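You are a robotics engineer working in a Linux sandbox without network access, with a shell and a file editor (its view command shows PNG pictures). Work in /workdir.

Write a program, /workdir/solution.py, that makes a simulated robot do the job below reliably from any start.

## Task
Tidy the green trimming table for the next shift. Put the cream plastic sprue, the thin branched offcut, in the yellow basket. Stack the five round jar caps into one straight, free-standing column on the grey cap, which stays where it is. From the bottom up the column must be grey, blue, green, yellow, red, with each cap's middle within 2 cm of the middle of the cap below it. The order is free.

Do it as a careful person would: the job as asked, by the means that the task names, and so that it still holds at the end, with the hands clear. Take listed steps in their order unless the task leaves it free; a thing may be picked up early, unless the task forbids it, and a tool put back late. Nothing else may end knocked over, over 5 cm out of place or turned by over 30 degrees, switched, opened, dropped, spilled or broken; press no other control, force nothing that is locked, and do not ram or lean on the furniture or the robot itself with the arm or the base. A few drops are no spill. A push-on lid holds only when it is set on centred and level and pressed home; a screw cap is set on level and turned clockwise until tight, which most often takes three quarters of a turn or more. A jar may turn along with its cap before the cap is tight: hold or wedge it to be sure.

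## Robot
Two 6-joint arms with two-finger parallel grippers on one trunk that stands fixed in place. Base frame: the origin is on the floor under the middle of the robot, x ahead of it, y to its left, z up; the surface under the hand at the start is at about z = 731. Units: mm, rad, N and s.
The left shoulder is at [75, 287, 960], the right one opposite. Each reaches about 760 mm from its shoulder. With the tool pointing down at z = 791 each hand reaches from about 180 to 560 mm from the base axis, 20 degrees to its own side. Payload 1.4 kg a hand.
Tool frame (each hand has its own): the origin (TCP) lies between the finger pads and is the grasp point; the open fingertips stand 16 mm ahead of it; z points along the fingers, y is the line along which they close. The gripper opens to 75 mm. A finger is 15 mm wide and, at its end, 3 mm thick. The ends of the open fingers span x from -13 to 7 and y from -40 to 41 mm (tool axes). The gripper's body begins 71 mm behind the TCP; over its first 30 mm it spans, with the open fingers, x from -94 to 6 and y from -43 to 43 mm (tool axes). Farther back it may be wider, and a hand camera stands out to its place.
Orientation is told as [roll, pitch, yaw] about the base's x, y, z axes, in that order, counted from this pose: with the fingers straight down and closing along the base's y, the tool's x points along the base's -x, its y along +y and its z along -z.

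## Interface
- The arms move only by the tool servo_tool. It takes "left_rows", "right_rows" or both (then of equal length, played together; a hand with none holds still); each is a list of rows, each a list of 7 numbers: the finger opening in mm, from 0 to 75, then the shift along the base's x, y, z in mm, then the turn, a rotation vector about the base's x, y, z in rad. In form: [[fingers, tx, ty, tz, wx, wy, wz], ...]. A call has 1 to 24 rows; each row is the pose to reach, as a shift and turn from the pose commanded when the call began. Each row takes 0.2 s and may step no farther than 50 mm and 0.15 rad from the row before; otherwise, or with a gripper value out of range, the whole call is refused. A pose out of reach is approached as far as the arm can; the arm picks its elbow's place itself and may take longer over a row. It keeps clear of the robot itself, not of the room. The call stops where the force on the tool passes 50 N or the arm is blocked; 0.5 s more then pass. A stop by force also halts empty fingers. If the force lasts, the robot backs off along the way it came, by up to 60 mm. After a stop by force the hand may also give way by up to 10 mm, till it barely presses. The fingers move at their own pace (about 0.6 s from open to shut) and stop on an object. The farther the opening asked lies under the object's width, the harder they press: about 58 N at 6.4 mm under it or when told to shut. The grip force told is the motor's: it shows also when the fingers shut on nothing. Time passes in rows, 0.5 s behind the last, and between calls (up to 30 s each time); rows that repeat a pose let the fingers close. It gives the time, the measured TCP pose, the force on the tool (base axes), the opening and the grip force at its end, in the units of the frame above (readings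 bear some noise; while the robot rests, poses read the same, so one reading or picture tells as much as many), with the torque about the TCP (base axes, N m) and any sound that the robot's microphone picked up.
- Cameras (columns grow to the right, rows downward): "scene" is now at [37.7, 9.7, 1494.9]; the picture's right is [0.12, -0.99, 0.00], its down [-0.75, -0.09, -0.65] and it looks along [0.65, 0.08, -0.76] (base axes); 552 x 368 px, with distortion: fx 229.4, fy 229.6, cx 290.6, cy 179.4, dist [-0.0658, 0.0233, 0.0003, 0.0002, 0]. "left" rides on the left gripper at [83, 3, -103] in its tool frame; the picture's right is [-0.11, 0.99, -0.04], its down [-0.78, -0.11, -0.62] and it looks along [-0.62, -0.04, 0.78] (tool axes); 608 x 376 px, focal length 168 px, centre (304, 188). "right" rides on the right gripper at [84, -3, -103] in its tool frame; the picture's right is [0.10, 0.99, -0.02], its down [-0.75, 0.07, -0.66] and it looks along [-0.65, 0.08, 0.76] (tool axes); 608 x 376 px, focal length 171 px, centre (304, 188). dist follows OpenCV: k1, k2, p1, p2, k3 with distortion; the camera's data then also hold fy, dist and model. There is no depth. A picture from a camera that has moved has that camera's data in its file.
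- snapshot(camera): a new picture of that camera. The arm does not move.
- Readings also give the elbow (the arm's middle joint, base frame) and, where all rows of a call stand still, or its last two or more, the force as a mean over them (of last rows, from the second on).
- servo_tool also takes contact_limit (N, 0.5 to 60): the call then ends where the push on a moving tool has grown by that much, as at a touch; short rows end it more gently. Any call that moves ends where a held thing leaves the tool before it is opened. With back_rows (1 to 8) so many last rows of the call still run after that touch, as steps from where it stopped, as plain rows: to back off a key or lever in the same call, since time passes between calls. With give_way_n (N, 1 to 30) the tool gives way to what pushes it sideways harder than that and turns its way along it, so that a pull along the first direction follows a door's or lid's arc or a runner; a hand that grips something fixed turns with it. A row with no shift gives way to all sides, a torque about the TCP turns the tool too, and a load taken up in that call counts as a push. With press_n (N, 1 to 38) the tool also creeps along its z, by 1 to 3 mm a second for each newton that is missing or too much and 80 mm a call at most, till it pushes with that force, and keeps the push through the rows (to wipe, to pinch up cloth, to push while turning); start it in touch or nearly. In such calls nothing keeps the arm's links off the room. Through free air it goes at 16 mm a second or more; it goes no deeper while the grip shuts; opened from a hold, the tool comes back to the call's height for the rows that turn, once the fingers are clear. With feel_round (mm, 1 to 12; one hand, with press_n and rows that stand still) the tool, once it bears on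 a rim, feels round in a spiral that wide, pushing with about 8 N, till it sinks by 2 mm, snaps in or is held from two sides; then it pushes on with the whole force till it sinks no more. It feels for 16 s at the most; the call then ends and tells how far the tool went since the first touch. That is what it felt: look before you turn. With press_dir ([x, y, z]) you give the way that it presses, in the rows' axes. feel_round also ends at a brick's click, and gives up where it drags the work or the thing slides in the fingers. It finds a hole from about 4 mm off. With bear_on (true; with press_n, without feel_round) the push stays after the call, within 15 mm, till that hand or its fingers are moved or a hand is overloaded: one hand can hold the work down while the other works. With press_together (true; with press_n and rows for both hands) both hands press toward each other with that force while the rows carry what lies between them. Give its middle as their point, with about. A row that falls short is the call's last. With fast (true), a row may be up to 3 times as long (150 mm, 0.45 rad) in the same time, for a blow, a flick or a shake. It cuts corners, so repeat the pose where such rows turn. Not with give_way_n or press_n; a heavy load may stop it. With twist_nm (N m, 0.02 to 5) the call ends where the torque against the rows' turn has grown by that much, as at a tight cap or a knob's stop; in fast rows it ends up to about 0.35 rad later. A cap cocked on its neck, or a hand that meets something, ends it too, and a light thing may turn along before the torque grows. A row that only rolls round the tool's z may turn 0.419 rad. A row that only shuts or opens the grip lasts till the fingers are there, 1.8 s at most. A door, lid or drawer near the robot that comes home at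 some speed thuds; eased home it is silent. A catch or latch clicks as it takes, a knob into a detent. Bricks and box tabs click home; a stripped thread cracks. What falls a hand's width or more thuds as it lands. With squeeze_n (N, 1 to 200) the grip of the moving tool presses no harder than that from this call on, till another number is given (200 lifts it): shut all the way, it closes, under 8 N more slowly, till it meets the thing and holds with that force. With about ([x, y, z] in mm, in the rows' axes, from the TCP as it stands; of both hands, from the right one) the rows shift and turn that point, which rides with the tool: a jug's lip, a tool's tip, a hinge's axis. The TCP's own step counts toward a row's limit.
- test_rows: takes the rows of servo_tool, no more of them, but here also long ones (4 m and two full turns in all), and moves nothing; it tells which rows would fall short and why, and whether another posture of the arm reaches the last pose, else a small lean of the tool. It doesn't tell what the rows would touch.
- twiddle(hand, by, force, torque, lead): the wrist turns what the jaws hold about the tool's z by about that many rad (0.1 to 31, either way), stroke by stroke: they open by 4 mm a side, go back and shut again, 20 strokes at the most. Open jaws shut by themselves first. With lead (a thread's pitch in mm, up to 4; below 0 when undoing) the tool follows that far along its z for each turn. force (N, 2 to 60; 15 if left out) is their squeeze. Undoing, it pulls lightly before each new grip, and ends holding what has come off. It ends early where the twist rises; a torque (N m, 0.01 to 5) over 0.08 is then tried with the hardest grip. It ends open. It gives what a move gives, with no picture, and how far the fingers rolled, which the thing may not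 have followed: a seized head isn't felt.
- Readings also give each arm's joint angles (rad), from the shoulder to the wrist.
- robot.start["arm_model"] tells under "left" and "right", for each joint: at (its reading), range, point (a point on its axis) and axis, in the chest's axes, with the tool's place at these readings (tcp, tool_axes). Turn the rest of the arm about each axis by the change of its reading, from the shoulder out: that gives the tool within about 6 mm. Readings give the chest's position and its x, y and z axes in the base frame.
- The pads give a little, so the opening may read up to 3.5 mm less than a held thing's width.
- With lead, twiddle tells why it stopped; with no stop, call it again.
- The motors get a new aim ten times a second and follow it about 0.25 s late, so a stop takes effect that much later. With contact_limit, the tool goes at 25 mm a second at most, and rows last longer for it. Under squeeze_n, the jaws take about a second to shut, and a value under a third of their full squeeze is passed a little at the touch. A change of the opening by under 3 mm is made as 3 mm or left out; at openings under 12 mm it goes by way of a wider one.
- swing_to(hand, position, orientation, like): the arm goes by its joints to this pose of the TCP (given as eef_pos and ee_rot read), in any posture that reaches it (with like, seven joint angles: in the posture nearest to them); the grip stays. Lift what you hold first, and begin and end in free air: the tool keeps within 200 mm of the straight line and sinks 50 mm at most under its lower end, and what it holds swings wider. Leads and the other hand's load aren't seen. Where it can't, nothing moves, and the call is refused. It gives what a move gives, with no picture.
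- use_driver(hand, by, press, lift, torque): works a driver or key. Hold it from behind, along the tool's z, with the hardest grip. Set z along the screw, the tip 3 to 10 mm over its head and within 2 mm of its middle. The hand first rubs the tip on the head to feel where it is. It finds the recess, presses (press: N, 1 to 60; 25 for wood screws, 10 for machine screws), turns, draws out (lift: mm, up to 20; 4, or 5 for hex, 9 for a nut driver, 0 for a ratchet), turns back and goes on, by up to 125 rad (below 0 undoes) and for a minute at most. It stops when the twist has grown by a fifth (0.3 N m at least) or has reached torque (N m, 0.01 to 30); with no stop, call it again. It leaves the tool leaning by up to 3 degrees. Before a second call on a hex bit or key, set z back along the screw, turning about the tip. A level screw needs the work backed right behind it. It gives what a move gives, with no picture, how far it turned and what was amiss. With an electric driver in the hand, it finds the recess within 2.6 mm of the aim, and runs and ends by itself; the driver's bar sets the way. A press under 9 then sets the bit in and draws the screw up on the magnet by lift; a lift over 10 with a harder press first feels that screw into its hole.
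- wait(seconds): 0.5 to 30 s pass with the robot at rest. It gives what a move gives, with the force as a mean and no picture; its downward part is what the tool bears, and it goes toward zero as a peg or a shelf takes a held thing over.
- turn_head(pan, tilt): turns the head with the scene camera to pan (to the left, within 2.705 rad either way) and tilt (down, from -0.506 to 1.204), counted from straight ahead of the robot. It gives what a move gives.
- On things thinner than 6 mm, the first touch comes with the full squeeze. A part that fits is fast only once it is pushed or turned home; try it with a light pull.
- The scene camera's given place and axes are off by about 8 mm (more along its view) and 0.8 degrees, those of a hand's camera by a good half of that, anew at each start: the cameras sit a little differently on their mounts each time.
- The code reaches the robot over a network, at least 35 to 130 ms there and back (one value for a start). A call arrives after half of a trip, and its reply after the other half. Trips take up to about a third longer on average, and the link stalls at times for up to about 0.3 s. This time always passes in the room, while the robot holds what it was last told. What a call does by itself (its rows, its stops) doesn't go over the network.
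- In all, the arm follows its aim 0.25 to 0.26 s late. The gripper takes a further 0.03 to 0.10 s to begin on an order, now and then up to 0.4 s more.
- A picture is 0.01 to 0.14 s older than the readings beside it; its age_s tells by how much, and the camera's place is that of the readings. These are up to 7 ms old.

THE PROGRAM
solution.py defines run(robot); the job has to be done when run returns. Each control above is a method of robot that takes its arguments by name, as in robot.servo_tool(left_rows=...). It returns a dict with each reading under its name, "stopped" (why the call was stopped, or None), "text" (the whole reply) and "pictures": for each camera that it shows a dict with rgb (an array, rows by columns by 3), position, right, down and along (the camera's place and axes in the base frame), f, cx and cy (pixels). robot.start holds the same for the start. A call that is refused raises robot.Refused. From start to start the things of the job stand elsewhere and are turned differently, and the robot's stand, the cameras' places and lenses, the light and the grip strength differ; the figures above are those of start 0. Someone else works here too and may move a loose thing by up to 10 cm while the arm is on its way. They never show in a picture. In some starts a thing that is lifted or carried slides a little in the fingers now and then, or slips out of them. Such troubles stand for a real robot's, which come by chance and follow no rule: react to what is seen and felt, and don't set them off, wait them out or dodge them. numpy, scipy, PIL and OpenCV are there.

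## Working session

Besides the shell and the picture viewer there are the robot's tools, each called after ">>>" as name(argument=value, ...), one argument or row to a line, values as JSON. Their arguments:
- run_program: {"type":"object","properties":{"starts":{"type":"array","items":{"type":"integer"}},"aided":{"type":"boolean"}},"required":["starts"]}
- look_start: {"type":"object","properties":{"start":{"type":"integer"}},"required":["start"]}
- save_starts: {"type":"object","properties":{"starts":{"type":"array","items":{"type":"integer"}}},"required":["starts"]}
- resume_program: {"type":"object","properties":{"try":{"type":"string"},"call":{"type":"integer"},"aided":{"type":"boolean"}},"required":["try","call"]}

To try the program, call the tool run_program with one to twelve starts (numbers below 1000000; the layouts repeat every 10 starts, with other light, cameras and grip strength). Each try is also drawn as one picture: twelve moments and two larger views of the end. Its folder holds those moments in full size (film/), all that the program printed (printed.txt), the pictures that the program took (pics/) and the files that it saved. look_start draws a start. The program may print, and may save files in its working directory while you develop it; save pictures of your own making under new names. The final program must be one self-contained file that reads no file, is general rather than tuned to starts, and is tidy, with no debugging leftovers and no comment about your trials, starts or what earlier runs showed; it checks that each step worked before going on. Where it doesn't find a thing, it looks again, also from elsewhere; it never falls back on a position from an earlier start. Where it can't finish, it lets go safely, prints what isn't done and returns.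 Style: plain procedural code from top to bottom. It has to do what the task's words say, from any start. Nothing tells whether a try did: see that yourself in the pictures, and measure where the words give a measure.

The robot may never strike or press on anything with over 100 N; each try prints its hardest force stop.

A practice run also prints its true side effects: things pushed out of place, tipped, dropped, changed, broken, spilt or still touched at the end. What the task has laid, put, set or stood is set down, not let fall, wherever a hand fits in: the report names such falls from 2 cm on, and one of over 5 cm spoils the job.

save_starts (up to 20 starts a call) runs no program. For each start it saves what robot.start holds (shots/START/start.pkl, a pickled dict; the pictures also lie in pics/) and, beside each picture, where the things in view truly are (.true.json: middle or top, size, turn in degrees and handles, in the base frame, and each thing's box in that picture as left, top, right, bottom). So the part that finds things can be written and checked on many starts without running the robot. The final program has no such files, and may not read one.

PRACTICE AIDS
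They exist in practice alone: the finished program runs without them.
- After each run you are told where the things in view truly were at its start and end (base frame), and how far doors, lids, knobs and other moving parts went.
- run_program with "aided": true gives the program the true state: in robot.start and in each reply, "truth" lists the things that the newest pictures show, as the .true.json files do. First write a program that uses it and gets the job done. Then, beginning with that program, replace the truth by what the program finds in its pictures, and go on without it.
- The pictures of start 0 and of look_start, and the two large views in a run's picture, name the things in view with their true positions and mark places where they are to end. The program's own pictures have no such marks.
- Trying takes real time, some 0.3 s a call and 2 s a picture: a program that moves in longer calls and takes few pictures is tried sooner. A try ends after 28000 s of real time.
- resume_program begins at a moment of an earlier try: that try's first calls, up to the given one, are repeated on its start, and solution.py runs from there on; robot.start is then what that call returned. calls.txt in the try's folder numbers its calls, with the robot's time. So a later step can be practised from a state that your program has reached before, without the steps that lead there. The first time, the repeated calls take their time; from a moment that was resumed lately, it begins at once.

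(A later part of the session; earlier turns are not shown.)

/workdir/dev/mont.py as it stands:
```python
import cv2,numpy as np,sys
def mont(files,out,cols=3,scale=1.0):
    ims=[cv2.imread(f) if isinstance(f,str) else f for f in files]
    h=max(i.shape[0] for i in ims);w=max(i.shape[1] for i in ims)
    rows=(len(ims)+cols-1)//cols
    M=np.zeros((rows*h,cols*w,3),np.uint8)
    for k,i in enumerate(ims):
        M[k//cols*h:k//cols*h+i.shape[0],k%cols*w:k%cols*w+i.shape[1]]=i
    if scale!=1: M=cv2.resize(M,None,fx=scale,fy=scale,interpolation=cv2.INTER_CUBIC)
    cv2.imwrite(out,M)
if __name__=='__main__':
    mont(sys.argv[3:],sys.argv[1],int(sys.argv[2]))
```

```bash
cd /workdir; d=$(ls -d runs/* | tail -1); cat $d/printed.txt | cut -c1-200; python3 dev/mont.py dev/m1.png 3 $(ls $d/pics/*.png | tail -n +4)
```

```text
left t 2.4 err [-2.5 -0.5  3.3] [0.4 0.3 0.2] None [-3.8, 2.4, 0.7] []
left t 3.2 err [ 4.1 -2.1  1.1] [-0.7 -1.  -0.2] None [-2.0, 1.0, 1.5] []
right t 7.0 err [-1.2  1.4 -0.5] [-0.1  0.1 -0.3] None [0.2, 1.3, 0.0] []
right t 8.0 err [ 3.9 -0.8  7. ] [ 0.4 -0.8  0.2] None [2.0, -2.3, 1.7] []
right t 8.8 err [-0.9 -0.9 -0.7] [0.1 0.  0.3] None [1.0, -1.5, 1.9] []
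left t 10.3 err [-0.3  0.9 -1.2] [-0.1 -0.1 -0.1] None [0.5, -0.3, -0.5] []
left t 15.6 err [-2.1  2.7 -7.7] [1.2 0.3 0.7] None [5.1, -3.3, -2.3] []
left t 17.0 err [-1.4  0.4 -0.7] [ 0.1 -0.3 -0.2] None [2.8, -2.2, -0.9] []
left t 22.0 err [ 1.2 -3.3 10.1] [ 0.  -1.  -0.9] None [1.5, -0.4, 0.4] []
left t 22.8 err [1.7 0.3 0.6] [ 0.3 -0.3  0.2] None [-5.5, 3.4, 1.7] []
[402.1, 30.0, 773.6] [0.005, -0.007, 0.003] [-1.4, -0.2, 2.1] [0.07, 0.01, -0.04] None
[402.1, 29.9, 770.9] [0.007, -0.005, 0.003] [1.6, -1.7, 0.9] [0.08, 0.01, -0.04] None
[401.5, 30.2, 768.3] [0.007, -0.005, 0.003] [0.8, -0.4, 2.7] [0.03, -0.02, -0.06] None
[401.1, 30.5, 765.5] [0.007, -0.003, 0.005] [-0.5, 0.3, 0.9] [0.05, 0.0, -0.06] None
[401.3, 30.5, 762.4] [0.007, -0.003, 0.005] [-3.3, 1.4, 0.9] [0.02, 0.0, 0.0] None
[400.9, 31.0, 759.8] [0.01, 0.0, 0.005] [-2.4, 1.4, 1.5] [0.03, 0.03, -0.02] None
[401.3, 30.7, 757.8] [0.009, -0.001, 0.005] [-3.1, 2.4, 1.7] [0.06, 0.03, -0.01] None
[400.9, 31.1, 754.6] [0.012, 0.004, 0.005] [-8.0, 4.6, 2.3] [0.0, 0.03, -0.02] None
[401.6, 30.3, 753.9] [0.009, -0.002, 0.005] [-1.3, 0.8, 1.7] [0.06, 0.02, -0.02] None
[402.2, 30.0, 750.9] [0.009, -0.004, 0.005] [-1.8, 1.4, 1.0] [0.03, 0.02, 0.0] None
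[402.5, 29.7, 749.5] [0.005, -0.007, 0.005] [0.5, 0.8, 1.6] [0.06, 0.02, -0.05] None
[402.3, 29.9, 747.8] [0.005, -0.007, 0.005] [-6.7, 4.1, 4.2] [0.01, -0.1, -0.04] None
[402.4, 29.9, 747.9] [0.005, -0.007, 0.005] [-4.1, 1.7, 3.5] [0.07, 0.0, 0.03] None
[402.4, 29.8, 747.8] [0.005, -0.007, 0.005] [-4.5, 3.3, 4.9] [0.11, -0.03, 0.02] None
[402.4, 30.0, 747.8] [0.005, -0.007, 0.005] [-3.0, 1.4, 5.4] [0.1, -0.06, 0.01] None
[402.3, 29.9, 747.7] [0.005, -0.007, 0.005] [-3.0, 1.0, 6.1] [0.14, -0.05, 0.01] None
[402.1, 29.7, 747.7] [0.005, -0.007, 0.005] [-3.0, 2.3, 7.5] [0.13, -0.09, 0.0] None
[402.1, 29.6, 747.6] [0.005, -0.005, 0.005] [-2.6, 2.2, 9.3] [0.12, -0.08, -0.03] None
[402.4, 29.8, 747.9] [0.005, -0.005, 0.005] [-4.9, 2.3, 6.5] [0.1, -0.09, 0.01] None
[402.4, 29.8, 747.8] [0.005, -0.005, 0.005] [-4.1, 3.0, 7.1] [0.1, -0.03, 0.01] None
[402.4, 29.8, 747.9] [0.005, -0.005, 0.005] [-2.8, 1.5, 5.7] [0.09, -0.02, 0.01] None
[402.4, 29.8, 747.9] [0.005, -0.005, 0.005] [-2.1, 1.9, 4.8] [0.09, -0.01, 0.01] None
[402.4, 29.8, 748.0] [0.005, -0.005, 0.005] [-1.7, 1.0, 3.3] [0.08, 0.01, -0.04] None
[402.5, 29.9, 748.2] [0.005, -0.005, 0.005] [-1.6, 0.5, 1.3] [0.05, 0.0, -0.01] None
[402.5, 29.9, 748.3] [0.005, -0.005, 0.005] [-1.7, 1.1, 1.4] [0.03, -0.08, -0.03] None
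[402.4, 30.0, 748.3] [0.007, -0.005, 0.006] [-0.7, 0.5, 1.2] [0.03, -0.01, 0.0] None
[399.4, 32.4, 749.2] [0.016, 0.009, 0.007] [1.6, -2.4, -2.4] [0.04, -0.03, -0.04] None
[397.9, 33.0, 749.2] [0.019, 0.014, 0.005] [0.5, -0.7, -1.5] [-0.01, -0.05, -0.07] None
[397.4, 33.9, 750.1] [0.022, 0.017, 0.007] [1.9, -1.4, -2.0] [0.02, -0.03, 0.0] None
[397.4, 33.8, 753.4] [0.021, 0.016, 0.007] [-3.6, 2.4, -1.1] [0.01, -0.03, -0.01] None
[397.1, 34.0, 755.2] [0.023, 0.018, 0.007] [1.1, -1.2, -1.5] [-0.01, -0.04, 0.02] None
[396.5, 34.4, 758.0] [0.024, 0.021, 0.007] [-0.7, 0.1, -1.5] [0.03, -0.04, 0.01] None
left t 49.5 err [ 1.2 -0.2  0.3] [-0.4 -0.2  0.3] None [3.8, -2.4, -1.3] []
left t 50.4 err [ 0.1 -0.8  2.7] [-0.3  0.  -0.2] None [5.5, -2.9, -1.7] []
left t 51.6 err [ 1.5 -1.  62.3] [-0.4 -0.2 -0.1] stopped in row 3 (left hand): the force on the tool changed by as much as was asked; the commanded pose now lies on the row's line, as far along as th
[401.5, 29.0, 792.3] time: 51.6
left_eef_pos: [401.5, 29.0, 792.3]
left_ee_rot: [-0.007, -0.003, -0.002]
left_ft_force: [-4.5, 2.8, -0.1]
left_moment: [-0.03, -0.04, 0.0]
left_opening: 30.1
left_finger_force: 0.1
left_joint angles: [0.611, 0.932, 0.0, 1.222, 0.981, 1.567, 0.609]
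left_elbow: [250.0, 167.0, 1116.9]
right_
left t 52.5 err [ 1.7 -2.2  1.9] [-0.4 -0.5 -0.3] None [-1.5, 2.3, 0.1] []
left t 53.4 err [ 0.2  0.  -0.2] [-0.2 -0.2  0.1] None [3.5, -1.7, 0.4] []
left t 56.1 err [-0.7  0.4 24.4] [ 0.1  0.1 -0. ] stopped in row 11 (left hand): the force on the tool changed by as much as was asked; the commanded pose now lies on the row's line, as far along as t
[399.3, 30.4, 754.4] time: 56.1
left_eef_pos: [399.3, 30.4, 754.4]
left_ee_rot: [0.002, 0.002, 0.0]
left_ft_force: [3.6, -2.0, -1.7]
left_moment: [0.0, -0.02, 0.02]
left_opening: 30.1
left_finger_force: 0.0
left_joint angles: [0.614, 0.995, 0.0, 1.262, 0.887, 1.573, 0.614]
left_elbow: [256.8, 161.1, 1104.1]
right_eef_po
left t 57.1 err [-2.5  2.3 -3.2] [ 0.8  1.  -0. ] None [-0.1, -0.3, -1.1] []
left t 57.9 err [1.3 0.3 1.5] [0.1 0.  0.1] None [-0.6, 1.3, -1.3] []
left t 61.7 err [ 3.9 -3.2 17.8] [-0.8 -1.2 -0. ] None [-2.5, 1.8, 5.6] []
[403.9, 26.8, 747.8] time: 61.7
left_eef_pos: [403.9, 26.8, 747.8]
left_ee_rot: [-0.014, -0.021, 0.0]
left_ft_force: [-2.5, 1.8, 5.6]
left_moment: [0.04, 0.02, 0.05]
left_opening: 30.1
left_finger_force: 0.4
left_joint angles: [0.614, 1.005, 0.0, 1.267, 0.845, 1.571, 0.614]
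left_elbow: [259.2, 159.8, 1101.0]
right_eef_p
left t 62.7 err [ -7.    4.9 -20.3] [ 0.9  1.2 -0. ] None [1.2, -1.3, -2.8] []
```

View /workdir/dev/m1.png

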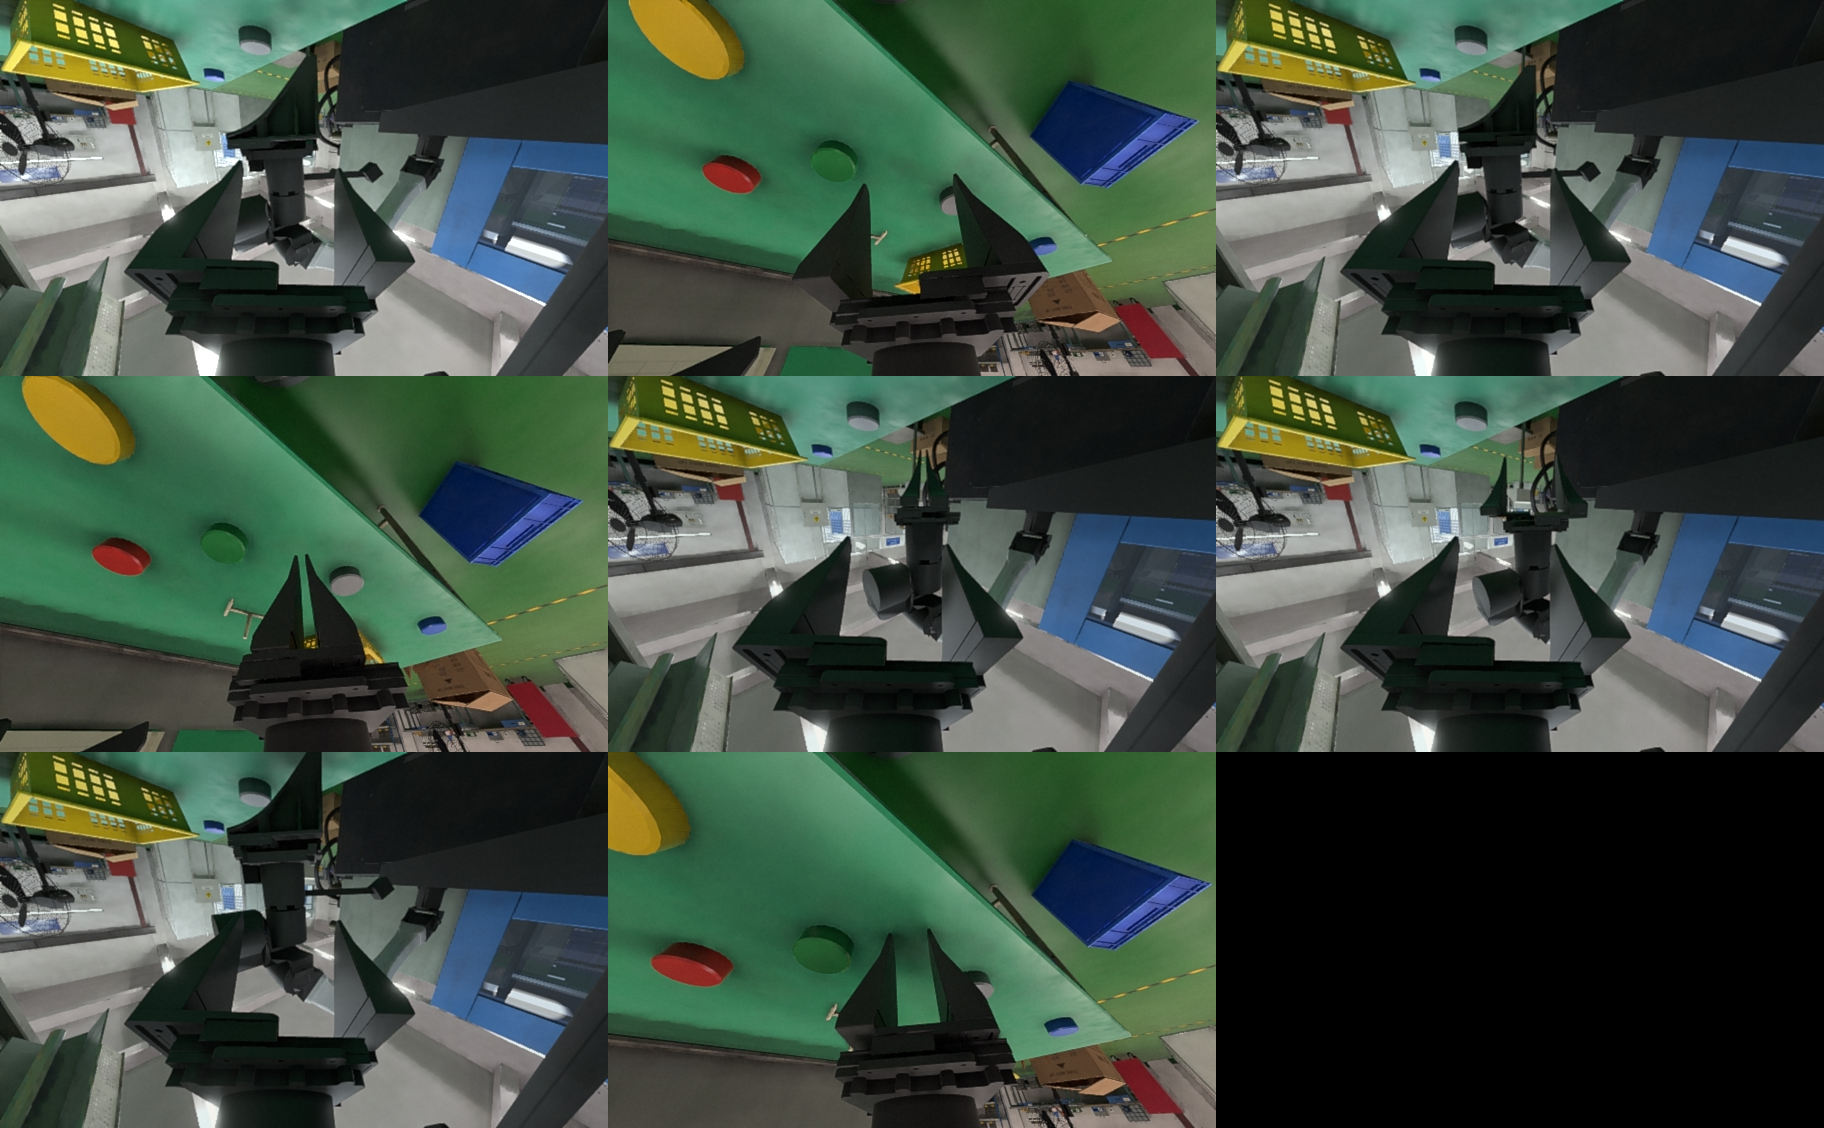

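```bash
cd /workdir/dev; cat > geo.py <<'E'
import pickle,numpy as np,cv2
from scipy.spatial.transform import Rotation as Rot
from mont import mont
L=pickle.load(open('../runs/003_start0/log.pkl','rb'))
DOWN=np.diag([-1.,1,-1]);out=[];k=0
for tag,r in L:
    if tag!='snap': last=r;continue
    if 'right' not in r['pictures']:continue
    k+=1
    if k==5:break
    c=r['pictures']['right'];p=np.array(last['left_eef_pos']);R=Rot.from_euler('xyz',last['left_ee_rot']).as_matrix()@DOWN
    a,z=np.meshgrid(np.arange(-130,130,.5),np.arange(-280,40,.5))
    P=np.stack([a,0*a-(40 if k==1 else 5),z],-1) if k<3 else np.stack([0*a-30,a,z],-1)
    W=P@R.T+p-c['position'];C=W@np.array([c['right'],c['down'],c['along']]).T
    im=cv2.remap(c['rgb'][...,::-1],(c['f']*C[...,0]/C[...,2]+c['cx']).astype('f'),(c['f']*C[...,1]/C[...,2]+c['cy']).astype('f'),cv2.INTER_CUBIC)
    im=(255*(im/255.)**.55).astype('u1')
    for g in range(-120,130,20): cv2.line(im,(2*(g+130),0),(2*(g+130),640),(0,0,255) if g==0 else (0,200,200),1)
    for g in range(-280,40,20): cv2.line(im,(0,2*(g+280)),(520,2*(g+280)),(0,0,255) if g==0 else (0,200,200),1)
    out.append(im)
mont(out[1:],'c.png',3)
E
python3 geo.py
```

```text
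(no output)
```

View /workdir/dev/c.png

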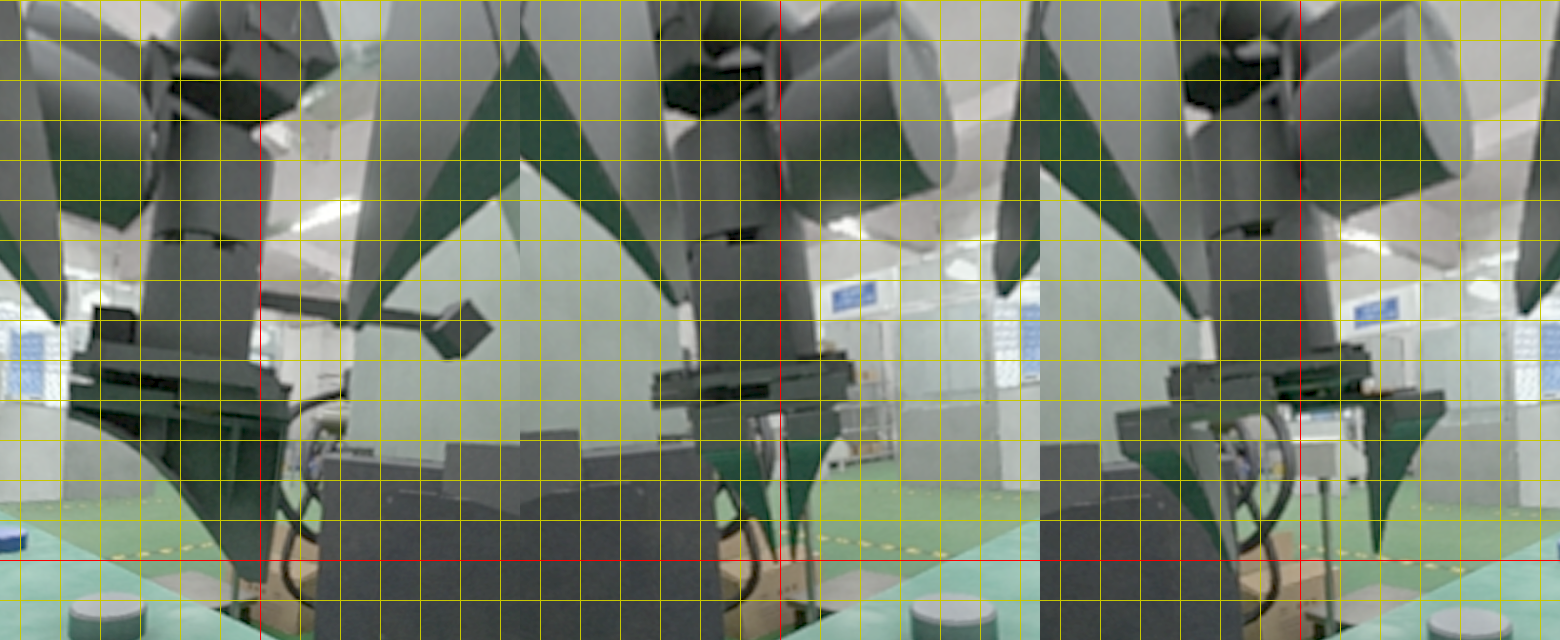

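```bash
cd /workdir/dev; cat > a_motion.py <<'E'
from types import SimpleNamespace

import cv2
import numpy as np
from scipy import ndimage
from scipy.optimize import least_squares
from scipy.spatial import cKDTree
from scipy.spatial.transform import Rotation

HANDS = ("left", "right")
COLUMN = ("grey", "blue", "green", "yellow", "red")
UP = np.array([0.0, 0.0, 1.0])
FINGERS_DOWN = np.diag([-1.0, 1.0, -1.0])
SHOULDER = {"left": np.array([60.0, 300.0, 960.0]), "right": np.array([60.0, -300.0, 960.0])}
REST = {"left": np.array([230.0, 380.0, 1000.0]), "right": np.array([230.0, -380.0, 1000.0])}
OPEN = 75.0

def turned(vector):
    return Rotation.from_rotvec(vector).as_matrix()

def tool_axes(yaw, tilt, roll=0.0):
    angles = np.stack(np.broadcast_arrays(yaw, -np.asarray(tilt), roll), axis=-1)
    return Rotation.from_euler("ZYZ", angles).as_matrix() @ FINGERS_DOWN

def bearing(hand, point):
    offset = point - SHOULDER[hand]
    return np.arctan2(offset[..., 1], offset[..., 0])

def in_reach(hand, place, axes, spare=0.0):
    wrist = place + axes @ [-44.0, 0.0, -166.3] - SHOULDER[hand]
    radius = np.hypot(wrist[..., 0], wrist[..., 1])
    outward = wrist * [1, 1, 0] / radius[..., None]
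    pitch = np.arctan2(np.sum(axes[..., 2] * outward, -1), -axes[..., 2, 2])
    ahead, above = radius - 20 - 74 * np.sin(pitch), wrist[..., 2] + 74 * np.cos(pitch)
    span = np.hypot(ahead, above)
    bend = np.arccos(np.clip((span ** 2 + 252.2 ** 2 - 264 ** 2) / (2 * span * 252.2), -1, 1))
    wrist_pitch = np.pi / 2 - pitch + np.arctan2(above, ahead) - bend - 0.24
    across = outward * np.cos(pitch)[..., None] + UP * np.sin(pitch)[..., None]
    roll = np.arccos(np.clip(-np.sum(axes[..., 0] * across, -1), -1, 1))
    return (span < 512 - spare) & (ahead > 110) & (abs(wrist_pitch) < 1.5) & (roll < 1.9)

def pose(job, hand):
    turn = Rotation.from_euler("xyz", job.reading[hand + "_ee_rot"]).as_matrix()
    return np.array(job.reading[hand + "_eef_pos"], float), turn @ FINGERS_DOWN

def move(job, hand, place, axes=None, step=28.0):
    start, start_axes = job.aim[hand]
    axes = start_axes if axes is None else axes
    shift, turn = place - start, Rotation.from_matrix(axes @ start_axes.T).as_rotvec()
    count = int(max(np.linalg.norm(shift) / step, np.linalg.norm(turn) / 0.09)) + 1
    if count > 23:
        move(job, hand, start + shift / 2, turned(turn / 2) @ start_axes, step)
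        return move(job, hand, place, axes, step)
    shares = [(1 - np.cos(np.pi * (row + 1) / count)) / 2 for row in range(count)] + [1.0]
    rows = [[job.fingers[hand], *(share * shift).tolist(), *(share * turn).tolist()] for share in shares]
    job.reading = job.robot.servo_tool(**{hand + "_rows": rows})
    job.aim[hand] = (place, axes)
    if job.reading["stopped"]:
        job.aim[hand] = pose(job, hand)
        print('STOP',job.reading["stopped"])

def settle(job, hand, place, tolerance=1.5):
    for i in range(5):
        error = place - pose(job, hand)[0]
        print('   settle',np.round(error,1))
        if np.linalg.norm(error) < tolerance:
            return
        move(job, hand, job.aim[hand][0] + np.clip(0.8 * error, -12, 12))

def lower(job, hand, place):
    stalls = 0
    for _ in range(40):
        before = pose(job, hand)[0]
        error = place - before
        if error[2] > -1.0:
            return False
        drop = max(2.5, -error[2] - 14) if error[2] < -3 else 1.5
        sideways = np.clip(0.6 * error[:2], -3, 3) if stalls == 0 else np.zeros(2)
        move(job, hand, job.aim[hand][0] + [*sideways, -min(drop, 15)], step=6.0)
        print('   lower',np.round(place-pose(job,hand)[0],1),np.round(job.aim[hand][0]-pose(job,hand)[0],1),job.reading[hand+'_ft_force'])
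        stalls = stalls + 1 if before[2] - pose(job, hand)[0][2] < 0.6 else 0
        if stalls >= 3:
            return True
    return False

def set_fingers(job, hand, opening, **squeeze):
    job.fingers[hand] = opening
    job.reading = job.robot.servo_tool(**{hand + "_rows": [[opening, 0, 0, 0, 0, 0, 0]] * 4}, **squeeze)
    return job.reading[hand + "_opening"]

def rest(job, hand):
    place = job.aim[hand][0]
    move(job, hand, REST[hand], tool_axes(bearing(hand, REST[hand]), 0.0))
E
cat > z_debug.py <<'E'

# ---- debug wrapper
import pickle as _pickle, traceback as _tb
class _Spy:
    def __init__(s,r): s._r=r; s.log=[('start',{},r.start)]; s.start=r.start; s.Refused=r.Refused
    def __getattr__(s,n):
        f=getattr(s._r,n)
        def g(**k):
            r=f(**k); s.log.append((n,k,r)); return r
        return g
_run=run
def run(robot):
    global SPY
    SPY=spy=_Spy(robot)
    try: _run(spy)
    except Exception: print(_tb.format_exc())
    out=[]
    for n,k,r in spy.log:
        r=dict(r); r['pictures']={c:{a:b for a,b in p.items() if a!='rgb'} for c,p in r.get('pictures',{}).items()}
        out.append((n,k,r))
    _pickle.dump(out,open('log.pkl','wb'))
    open('notes.txt','w').write('\n'.join(_NOTES))
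_NOTES=[]
def note(*a):
    _NOTES.append(f'[{len(SPY.log)-1}] '+' '.join(str(np.round(x,1).tolist()) if isinstance(x,(np.ndarray,float,np.floating)) else str(x) for x in a))
E
cat > a_main.py <<'E'

def run(robot):
    job = SimpleNamespace(robot=robot, reading=robot.start, fingers=dict.fromkeys(HANDS, OPEN))
    job.aim = {hand: pose(job, hand) for hand in HANDS}
    for hand in HANDS: rest(job, hand)
    job.reading=robot.turn_head(pan=0.0,tilt=1.0)
    def truth():
        T=robot.snapshot(camera='scene')['truth']
        return dict(zip(('sprue','basket','blue','grey','green','yellow','red'),T))
    def snap(h): return robot.snapshot(camera=h)
    T=truth()
    zt=T['grey']['foot_top_z'][0]
    # sprue
    S=np.array(T['sprue']['centre']);S[2]=zt+31
    B=T['basket'];Rb=turned(UP*np.radians(B['yaw']))
    best=None
    for hand in HANDS:
        loc=Rb.T@(SHOULDER[hand]-B['centre']);half=np.array(B['size'])/2-55
        P=B['centre']+Rb@np.clip(loc,-abs(half),abs(half));P[2]=zt+40
        c=max(np.linalg.norm((P-SHOULDER[hand])[:2]),np.linalg.norm((S-SHOULDER[hand])[:2])+20)
        if best is None or c<best[0]: best=(c,hand,P)
    _,hand,P=best
    def tilt_for(hand,P,lo,hi,up):
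        for t in range(lo,hi,3):
            A=tool_axes(bearing(hand,P),np.radians(t))
            if in_reach(hand,P,A,8) and in_reach(hand,P+UP*up,A,0): return t
        return hi
    t2=tilt_for(hand,P,20,58,70);t1=tilt_for(hand,S,min(t2,35),48,70)
    print('sprue',hand,t1,t2)
    A=tool_axes(bearing(hand,S),np.radians(t1));A2=tool_axes(bearing(hand,P),np.radians(t2))
    move(job,hand,S+UP*110,A);snap(hand)
    move(job,hand,S+UP*50,A);settle(job,hand,S+UP*50);snap(hand)
    lower(job,hand,S);snap(hand)
    print('open',set_fingers(job,hand,0.,squeeze_n=15),job.reading[hand+'_finger_force']);snap(hand)
    move(job,hand,S+UP*85);snap(hand)
    move(job,hand,P+UP*80,A2);settle(job,hand,P+UP*80,4);snap(hand);snap('scene')
    print('open',job.reading[hand+'_opening'])
    print('touch',lower(job,hand,P-UP*10));snap(hand)
    set_fingers(job,hand,35.);snap(hand)
    move(job,hand,P+UP*90);snap(hand)
    job.fingers[hand]=OPEN
    rest(job,hand)
    for k,c in enumerate(COLUMN[1:]):
        T=truth()
        C=np.array(T[c]['centre']);G=np.array(T[COLUMN[k]]['centre'])+UP*17.3
        t,hand=min((max(tilt_for(h,C+UP*12,10,60,90),tilt_for(h,G+UP*12,10,60,50)),h) for h in HANDS)
        print(c,hand,t)
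        A=tool_axes(bearing(hand,C),np.radians(t));A2=tool_axes(bearing(hand,G),np.radians(t))
        p=C-A@[0,0,9.]*[1,1,0]+UP*12;g=G-A2@[0,0,9.]*[1,1,0]+UP*12
        move(job,hand,p+UP*100,A);snap(hand)
        move(job,hand,p+UP*35,A);settle(job,hand,p+UP*35);snap(hand)
        print('touch',lower(job,hand,p));snap(hand)
        print('open',set_fingers(job,hand,0.,squeeze_n=20),job.reading[hand+'_finger_force'],T[c]['size']);snap(hand)
        move(job,hand,np.r_[p[:2],g[2]+30]);snap(hand)
        move(job,hand,g+UP*30,A2);settle(job,hand,g+UP*30);snap(hand)
        print('open',job.reading[hand+'_opening'])
        print('touch',lower(job,hand,g-UP*8));snap(hand)
        set_fingers(job,hand,OPEN);snap(hand)
        move(job,hand,g+UP*50);snap(hand)
        rest(job,hand)
    truth()
E
(cat a_motion.py a_main.py | sed 's/print(/note(/'; cat z_debug.py) > ../solution.py
```

```text
(no output)
```

>>> run_program(
  starts=[0,2,3,7],
  aided=true,
)

```text
start 0: the program ran to its end; ended at 227 s after 196 calls; force stops 0; side effects: none; picture: runs/004_start0/film.png
truly, at the start (base frame, mm): sprue middle [558.0, -78.0, 754.0], turned 54.0 degrees; runner basket middle [734.0, 93.0, 760.0], turned -153.0 degrees; jar closure middle [644.0, 265.0, 739.0], turned -88.0 degrees; jar closure middle [485.0, 84.0, 739.0], turned 20.0 degrees; jar closure middle [404.0, -54.0, 739.0], turned 145.0 degrees; jar closure middle [294.0, -106.0, 739.0], turned 61.0 degrees; jar closure middle [408.0, -180.0, 739.0], turned -119.0 degrees
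truly, at the end (base frame, mm): sprue middle [669.0, 90.0, 756.0], turned 73.0 degrees; runner basket middle [714.0, 96.0, 760.0], turned -155.0 degrees; jar closure middle [491.0, 76.0, 756.0], turned -112.0 degrees; jar closure middle [490.0, 82.0, 739.0], turned 20.0 degrees; jar closure middle [482.0, 78.0, 774.0], turned 162.0 degrees; jar closure middle [472.0, 74.0, 791.0], turned 86.0 degrees; jar closure middle [476.0, 65.0, 808.0], turned -100.0 degrees; first piece clipboard middle [509.0, -571.0, 1031.0], turned -134.0 degrees; table two lamp switch middle [392.0, -631.0, 790.0], turned to 0.0 degrees (shut 0.0, open 90.0)
truly, parts that move: table two lamp switch turns from 0 (shut) to 90 (open) degrees: 0 at the start, 0 to 0 on the way, 0 at the end

start 2: the program ran to its end; ended at 241 s after 202 calls; force stops 0; side effects: none; picture: runs/004_start2/film.png
truly, at the start (base frame, mm): sprue middle [579.0, -69.0, 794.0], turned -68.0 degrees; runner basket middle [791.0, 105.0, 797.0], turned 40.0 degrees; jar closure middle [584.0, 273.0, 779.0], turned -165.0 degrees; jar closure middle [508.0, 114.0, 779.0], turned 110.0 degrees; jar closure middle [453.0, 185.0, 779.0], turned -64.0 degrees; jar closure middle [267.0, -41.0, 779.0], turned -37.0 degrees; jar closure middle [417.0, -70.0, 779.0], turned 158.0 degrees
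truly, at the end (base frame, mm): sprue middle [740.0, 73.0, 797.0], turned -39.0 degrees; runner basket middle [782.0, 99.0, 797.0], turned 44.0 degrees; jar closure middle [516.0, 108.0, 797.0], turned 174.0 degrees; jar closure middle [511.0, 112.0, 779.0], turned 110.0 degrees; jar closure middle [520.0, 104.0, 815.0], turned -70.0 degrees; jar closure middle [516.0, 101.0, 833.0], turned -1.0 degrees; jar closure middle [512.0, 97.0, 851.0], turned 180.0 degrees; table two lamp switch middle [420.0, -571.0, 832.0], turned to 0.0 degrees (shut 0.0, open 90.0); first piece clipboard middle [529.0, -503.0, 1082.0], turned -131.0 degrees
truly, parts that move: table two lamp switch turns from 0 (shut) to 90 (open) degrees: 0 at the start, 0 to 0 on the way, 0 at the end

start 3: the program ran to its end; ended at 239 s after 201 calls; force stops 0; side effects: none; picture: runs/004_start3/film.png
truly, at the start (base frame, mm): sprue middle [474.0, -56.0, 744.0], turned 61.0 degrees; runner basket middle [695.0, -11.0, 751.0], turned -33.0 degrees; jar closure middle [542.0, 157.0, 731.0], turned 75.0 degrees; jar closure middle [487.0, 95.0, 731.0], turned 72.0 degrees; jar closure middle [358.0, -21.0, 731.0], turned 161.0 degrees; jar closure middle [346.0, -96.0, 731.0], turned -21.0 degrees; jar closure middle [441.0, -209.0, 731.0], turned -49.0 degrees
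truly, at the end (base frame, mm): sprue middle [612.0, -17.0, 747.0], turned 33.0 degrees; runner basket middle [660.0, -41.0, 751.0], turned -42.0 degrees; jar closure middle [487.0, 90.0, 748.0], turned 68.0 degrees; jar closure middle [491.0, 94.0, 731.0], turned 72.0 degrees; jar closure middle [485.0, 104.0, 765.0], turned -176.0 degrees; jar closure middle [493.0, 110.0, 782.0], turned 13.0 degrees; jar closure middle [495.0, 93.0, 799.0], turned -20.0 degrees; first piece clipboard middle [550.0, -577.0, 1018.0], turned -129.0 degrees; table two lamp switch middle [441.0, -647.0, 781.0], turned to 0.0 degrees (shut 0.0, open 90.0)
truly, parts that move: table two lamp switch turns from 0 (shut) to 90 (open) degrees: 0 at the start, 0 to 0 on the way, 0 at the end

start 7: the program ran to its end; ended at 228 s after 191 calls; force stops 0; side effects: none; picture: runs/004_start7/film.png
truly, at the start (base frame, mm): sprue middle [478.0, -283.0, 754.0], turned 125.0 degrees; runner basket middle [717.0, -58.0, 758.0], turned -134.0 degrees; jar closure middle [570.0, 99.0, 740.0], turned -160.0 degrees; jar closure middle [458.0, -2.0, 740.0], turned 90.0 degrees; jar closure middle [408.0, -84.0, 740.0], turned 169.0 degrees; jar closure middle [296.0, -233.0, 740.0], turned -37.0 degrees; jar closure middle [442.0, -193.0, 740.0], turned 172.0 degrees; work sheet clipboard middle [599.0, -493.0, 1030.0], turned -141.0 degrees; first piece clipboard middle [410.0, -648.0, 1031.0], turned -141.0 degrees
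truly, at the end (base frame, mm): sprue middle [675.0, -80.0, 757.0], turned 138.0 degrees; runner basket middle [713.0, -59.0, 758.0], turned -135.0 degrees; jar closure middle [462.0, -8.0, 757.0], turned -172.0 degrees; jar closure middle [459.0, -3.0, 740.0], turned 91.0 degrees; jar closure middle [467.0, -10.0, 774.0], turned 172.0 degrees; jar closure middle [469.0, -12.0, 792.0], turned -14.0 degrees; jar closure middle [473.0, -16.0, 809.0], turned -168.0 degrees; first piece clipboard middle [410.0, -648.0, 1031.0], turned -141.0 degrees; table two lamp switch middle [291.0, -693.0, 791.0], turned to 0.0 degrees (shut 0.0, open 90.0); work sheet clipboard middle [599.0, -493.0, 1030.0], turned -141.0 degrees
truly, parts that move: table two lamp switch turns from 0 (shut) to 90 (open) degrees: 0 at the start, 0 to 0 on the way, 0 at the end
```

```bash
cd /workdir; d=runs/004_start3; head -62 $d/notes.txt; grep -h "open\|STOP" runs/004*/notes.txt | tr '\n' ';' | cut -c1-1500; python3 - <<'E'
import sys,glob;sys.path.insert(0,'dev')
from mont import mont
f=[x for x in sorted(glob.glob('runs/004_start3/pics/*.png'))[3:]]
mont(f[:11]+f[12:13],'dev/m1.png',3,.9)
E
```

```text
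[4] sprue right 35 41
[7]    settle [-3.3, 0.3, -6.3]
[8]    settle [0.3, 0.3, -1.1]
[10]    lower [-1.2, -0.5, -36.5] [-3.7, -0.1, -6.5] [0.0, -0.5, 1.9]
[11]    lower [-0.6, -0.7, -22.1] [-3.8, -0.6, -7.1] [1.2, -0.1, 2.2]
[12]    lower [-0.3, -0.2, -13.0] [-3.8, -0.5, -6.1] [0.1, -0.3, 1.5]
[13]    lower [0.5, 0.2, -10.6] [-3.2, -0.2, -6.2] [0.3, -0.6, 2.3]
[14]    lower [0.7, 0.3, -7.0] [-2.7, -0.0, -5.1] [-0.9, 0.3, 1.5]
[15]    lower [0.6, -0.1, -5.2] [-2.4, -0.2, -5.8] [-2.5, -1.8, 2.6]
[16]    lower [1.2, 0.6, -1.6] [-1.4, 0.4, -4.7] [-2.0, -1.8, 1.2]
[17]    lower [1.8, 0.8, 0.4] [-0.1, 1.0, -4.2] [-1.5, -1.0, 2.1]
[19] open 7.2 39.5
[23]    settle [-0.9, -2.3, -8.4]
[24]    settle [3.3, -0.5, 10.3]
[25]    settle [-1.5, -0.8, -7.5]
[26]    settle [0.1, -0.5, 1.6]
[28] open 7.2
[29]    lower [1.3, 0.0, -72.1] [2.0, -3.0, -1.6] [-6.3, -2.9, 0.6]
[30]    lower [-2.6, -0.8, -67.3] [-1.2, -3.8, -11.8] [-0.6, 0.4, 1.0]
[31]    lower [-9.3, -4.5, -64.1] [-9.4, -7.9, -23.6] [5.9, 2.5, 3.6]
[32]    lower [-12.8, -5.8, -61.0] [-15.9, -11.9, -35.5] [5.4, 3.5, 5.3]
[33]    lower [-18.1, -7.3, -58.7] [-24.2, -16.4, -48.2] [5.8, 4.4, 7.3]
[34]    lower [-18.9, -5.5, -50.8] [-28.0, -17.6, -55.3] [-2.3, -1.2, 7.7]
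[35]    lower [-10.2, 1.6, -22.1] [-22.3, -13.5, -41.6] [-2.0, -0.8, 3.7]
[36]    lower [-10.6, 0.7, -20.8] [-25.7, -13.4, -48.4] [-0.1, -0.1, 5.7]
[37]    lower [-11.2, -0.2, -16.0] [-29.3, -13.9, -50.4] [1.3, 0.5, 4.8]
[38]    lower [-10.6, -1.1, -13.2] [-31.7, -14.9, -50.1] [3.3, 1.4, 4.8]
[39]    lower [-9.8, -1.8, -11.8] [-33.9, -16.2, -51.2] [6.0, 1.9, 5.2]
[40]    lower [-8.2, -1.6, -11.2] [-35.3, -17.1, -53.1] [5.6, 2.6, 5.0]
[41]    lower [-8.2, -1.5, -10.8] [-35.3, -17.0, -55.2] [-1.2, 0.3, 6.2]
[42]    lower [-8.3, -1.5, -10.5] [-35.4, -17.0, -57.4] [-2.7, -1.8, 6.4]
[42] touch True
[49] blue left 10
[52]    settle [-2.0, 0.3, -8.9]
[53]    settle [-0.7, -0.2, -0.3]
[55]    lower [-0.9, 0.0, -21.3] [-2.9, 0.2, -8.4] [-0.3, 1.0, 1.4]
[56]    lower [-1.1, 0.4, -13.3] [-3.7, 0.7, -7.7] [0.5, -0.2, 1.7]
[57]    lower [-0.1, -0.1, -10.5] [-3.3, 0.4, -7.4] [0.3, 0.0, 1.6]
[58]    lower [1.1, 0.0, -7.3] [-2.2, 0.5, -6.7] [0.3, -0.1, 1.4]
[59]    lower [0.3, -0.3, -4.2] [-2.3, 0.2, -6.1] [5.2, -1.7, 0.6]
[60]    lower [0.8, -0.3, -2.1] [-1.6, 0.1, -6.5] [-2.4, 0.8, 1.2]
[61]    lower [-0.2, -0.1, -1.2] [-2.1, 0.1, -7.1] [-1.2, 1.2, 1.3]
[62]    lower [1.5, -0.3, 2.0] [-0.6, -0.1, -5.4] [-2.4, 0.7, 1.1]
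[62] touch False
[64] open 44.7 16.7 [46.0, 46.0, 17.0]
[68]    settle [2.3, -2.8, 5.2]
[69]    settle [1.1, -0.9, 2.0]
[70]    settle [-2.1, 0.6, -1.8]
[71]    settle [-2.3, 1.0, -1.7]
[72]    settle [1.5, -0.7, 3.0]
[74] open 44.7
[75]    lower [-4.4, 2.4, -34.8] [-3.1, -0.4, -6.4] [-0.3, -0.2, 1.7]
[76]    lower [-1.5, 1.1, -20.5] [-2.9, -0.3, -7.1] [0.5, 0.9, 2.2]
[77]    lower [-0.3, 0.4, -14.2] [-2.6, -0.3, -7.3] [0.6, -0.6, 1.8]
[78]    lower [0.6, 0.3, -10.7] [-1.9, -0.2, -6.3] [0.5, 0.6, 0.7]
[79]    lower [1.0, 0.2, -7.7] [-1.1, -0.1, -5.8] [-2.7, 0.8, 1.0]
[80]    lower [1.2, -0.4, -5.4] [-0.3, -0.6, -6.0] [-2.2, 1.0, 1.9]
[81]    lower [0.5, -0.2, -5.1] [-0.3, -0.7, -8.2] [-5.8, 3.0, 2.5]
[82]    lower [-0.6, 0.5, -5.0] [-1.4, 0.0, -10.6] [-4.7, 2.4, 3.7]
[83]    lower [-0.8, 0.1, -4.8] [-1.6, -0.4, -12.9] [-6.7, 3.6, 4.4]
[83] touch True
[90] green left 10
[19] open 6.4 35.5;[25] open 6.4;[57] open 45.1 17.3 [46.0, 46.0, 17.0];[65] open 45.1;[96] open 44.2 15.9 [46.0, 46.0, 17.0];[106] open 44.2;[141] open 45.4 16.6 [46.0, 46.0, 17.0];[147] open 45.4;[177] open 44.2 16.1 [46.0, 46.0, 17.0];[184] open 44.2;[19] open 7.2 14.3;[29] open 7.0;[67] open 43.7 16.9 [45.0, 45.0, 18.0];[73] open 43.7;[105] open 43.7 17.0 [45.0, 45.0, 18.0];[111] open 43.7;[140] open 44.2 17.7 [45.0, 45.0, 18.0];[146] open 44.2;[179] open 44.4 17.2 [45.0, 45.0, 18.0];[186] open 44.4;[19] open 7.2 39.5;[28] open 7.2;[64] open 44.7 16.7 [46.0, 46.0, 17.0];[74] open 44.7;[104] open 44.4 16.9 [46.0, 46.0, 17.0];[114] open 44.4;[147] open 44.7 17.2 [46.0, 46.0, 17.0];[153] open 44.7;[182] open 44.4 17.0 [46.0, 46.0, 17.0];[189] open 44.4;[19] open 6.8 38.8;[30] open 6.8;[65] open 42.7 15.8 [45.0, 45.0, 17.0];[72] open 42.2;[101] open 42.9 16.6 [45.0, 45.0, 17.0];[108] open 42.9;[136] open 43.1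 16.8 [45.0, 45.0, 17.0];[143] open 43.1;[170] open 43.3 17.0 [45.0, 45.0, 17.0];[177] open 43.3;
```

View /workdir/dev/m1.png

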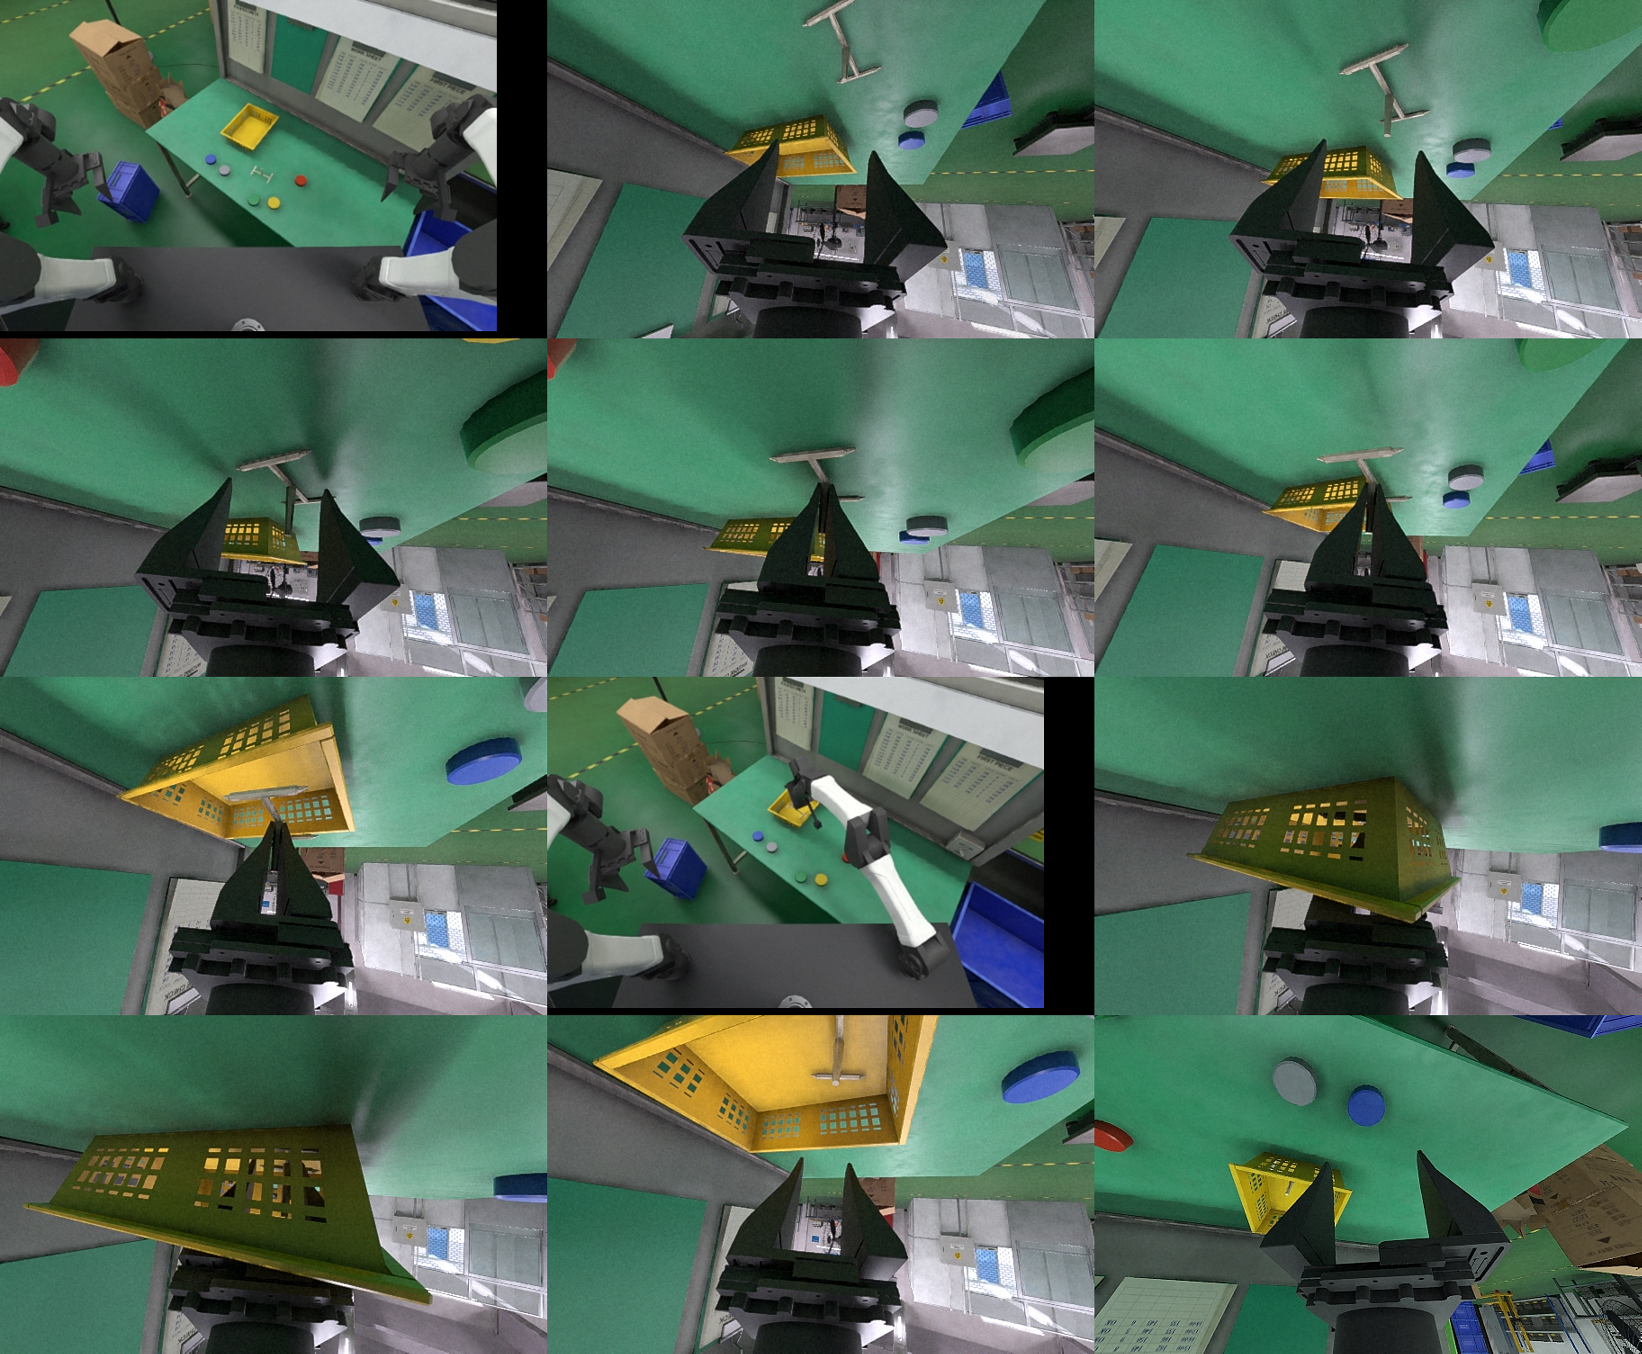

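```bash
cd /workdir; python3 - <<'E'
import sys,glob,cv2;sys.path.insert(0,'dev')
from mont import mont
ims=[]
for s,k in ((0,1),(3,3),(7,1),(7,2),(2,0),(0,3)):
    f=[x for x in sorted(glob.glob(f'runs/004_start{s}/pics/*.png'))[3:]]
    g=f[11+10*k:21+10*k]
    ims+=[cv2.imread(g[i])[0:270,154:454] for i in (1,2,4,6,7,9)]
mont(ims,'dev/m1.png',6,1)
E
```

```text
(no output)
```

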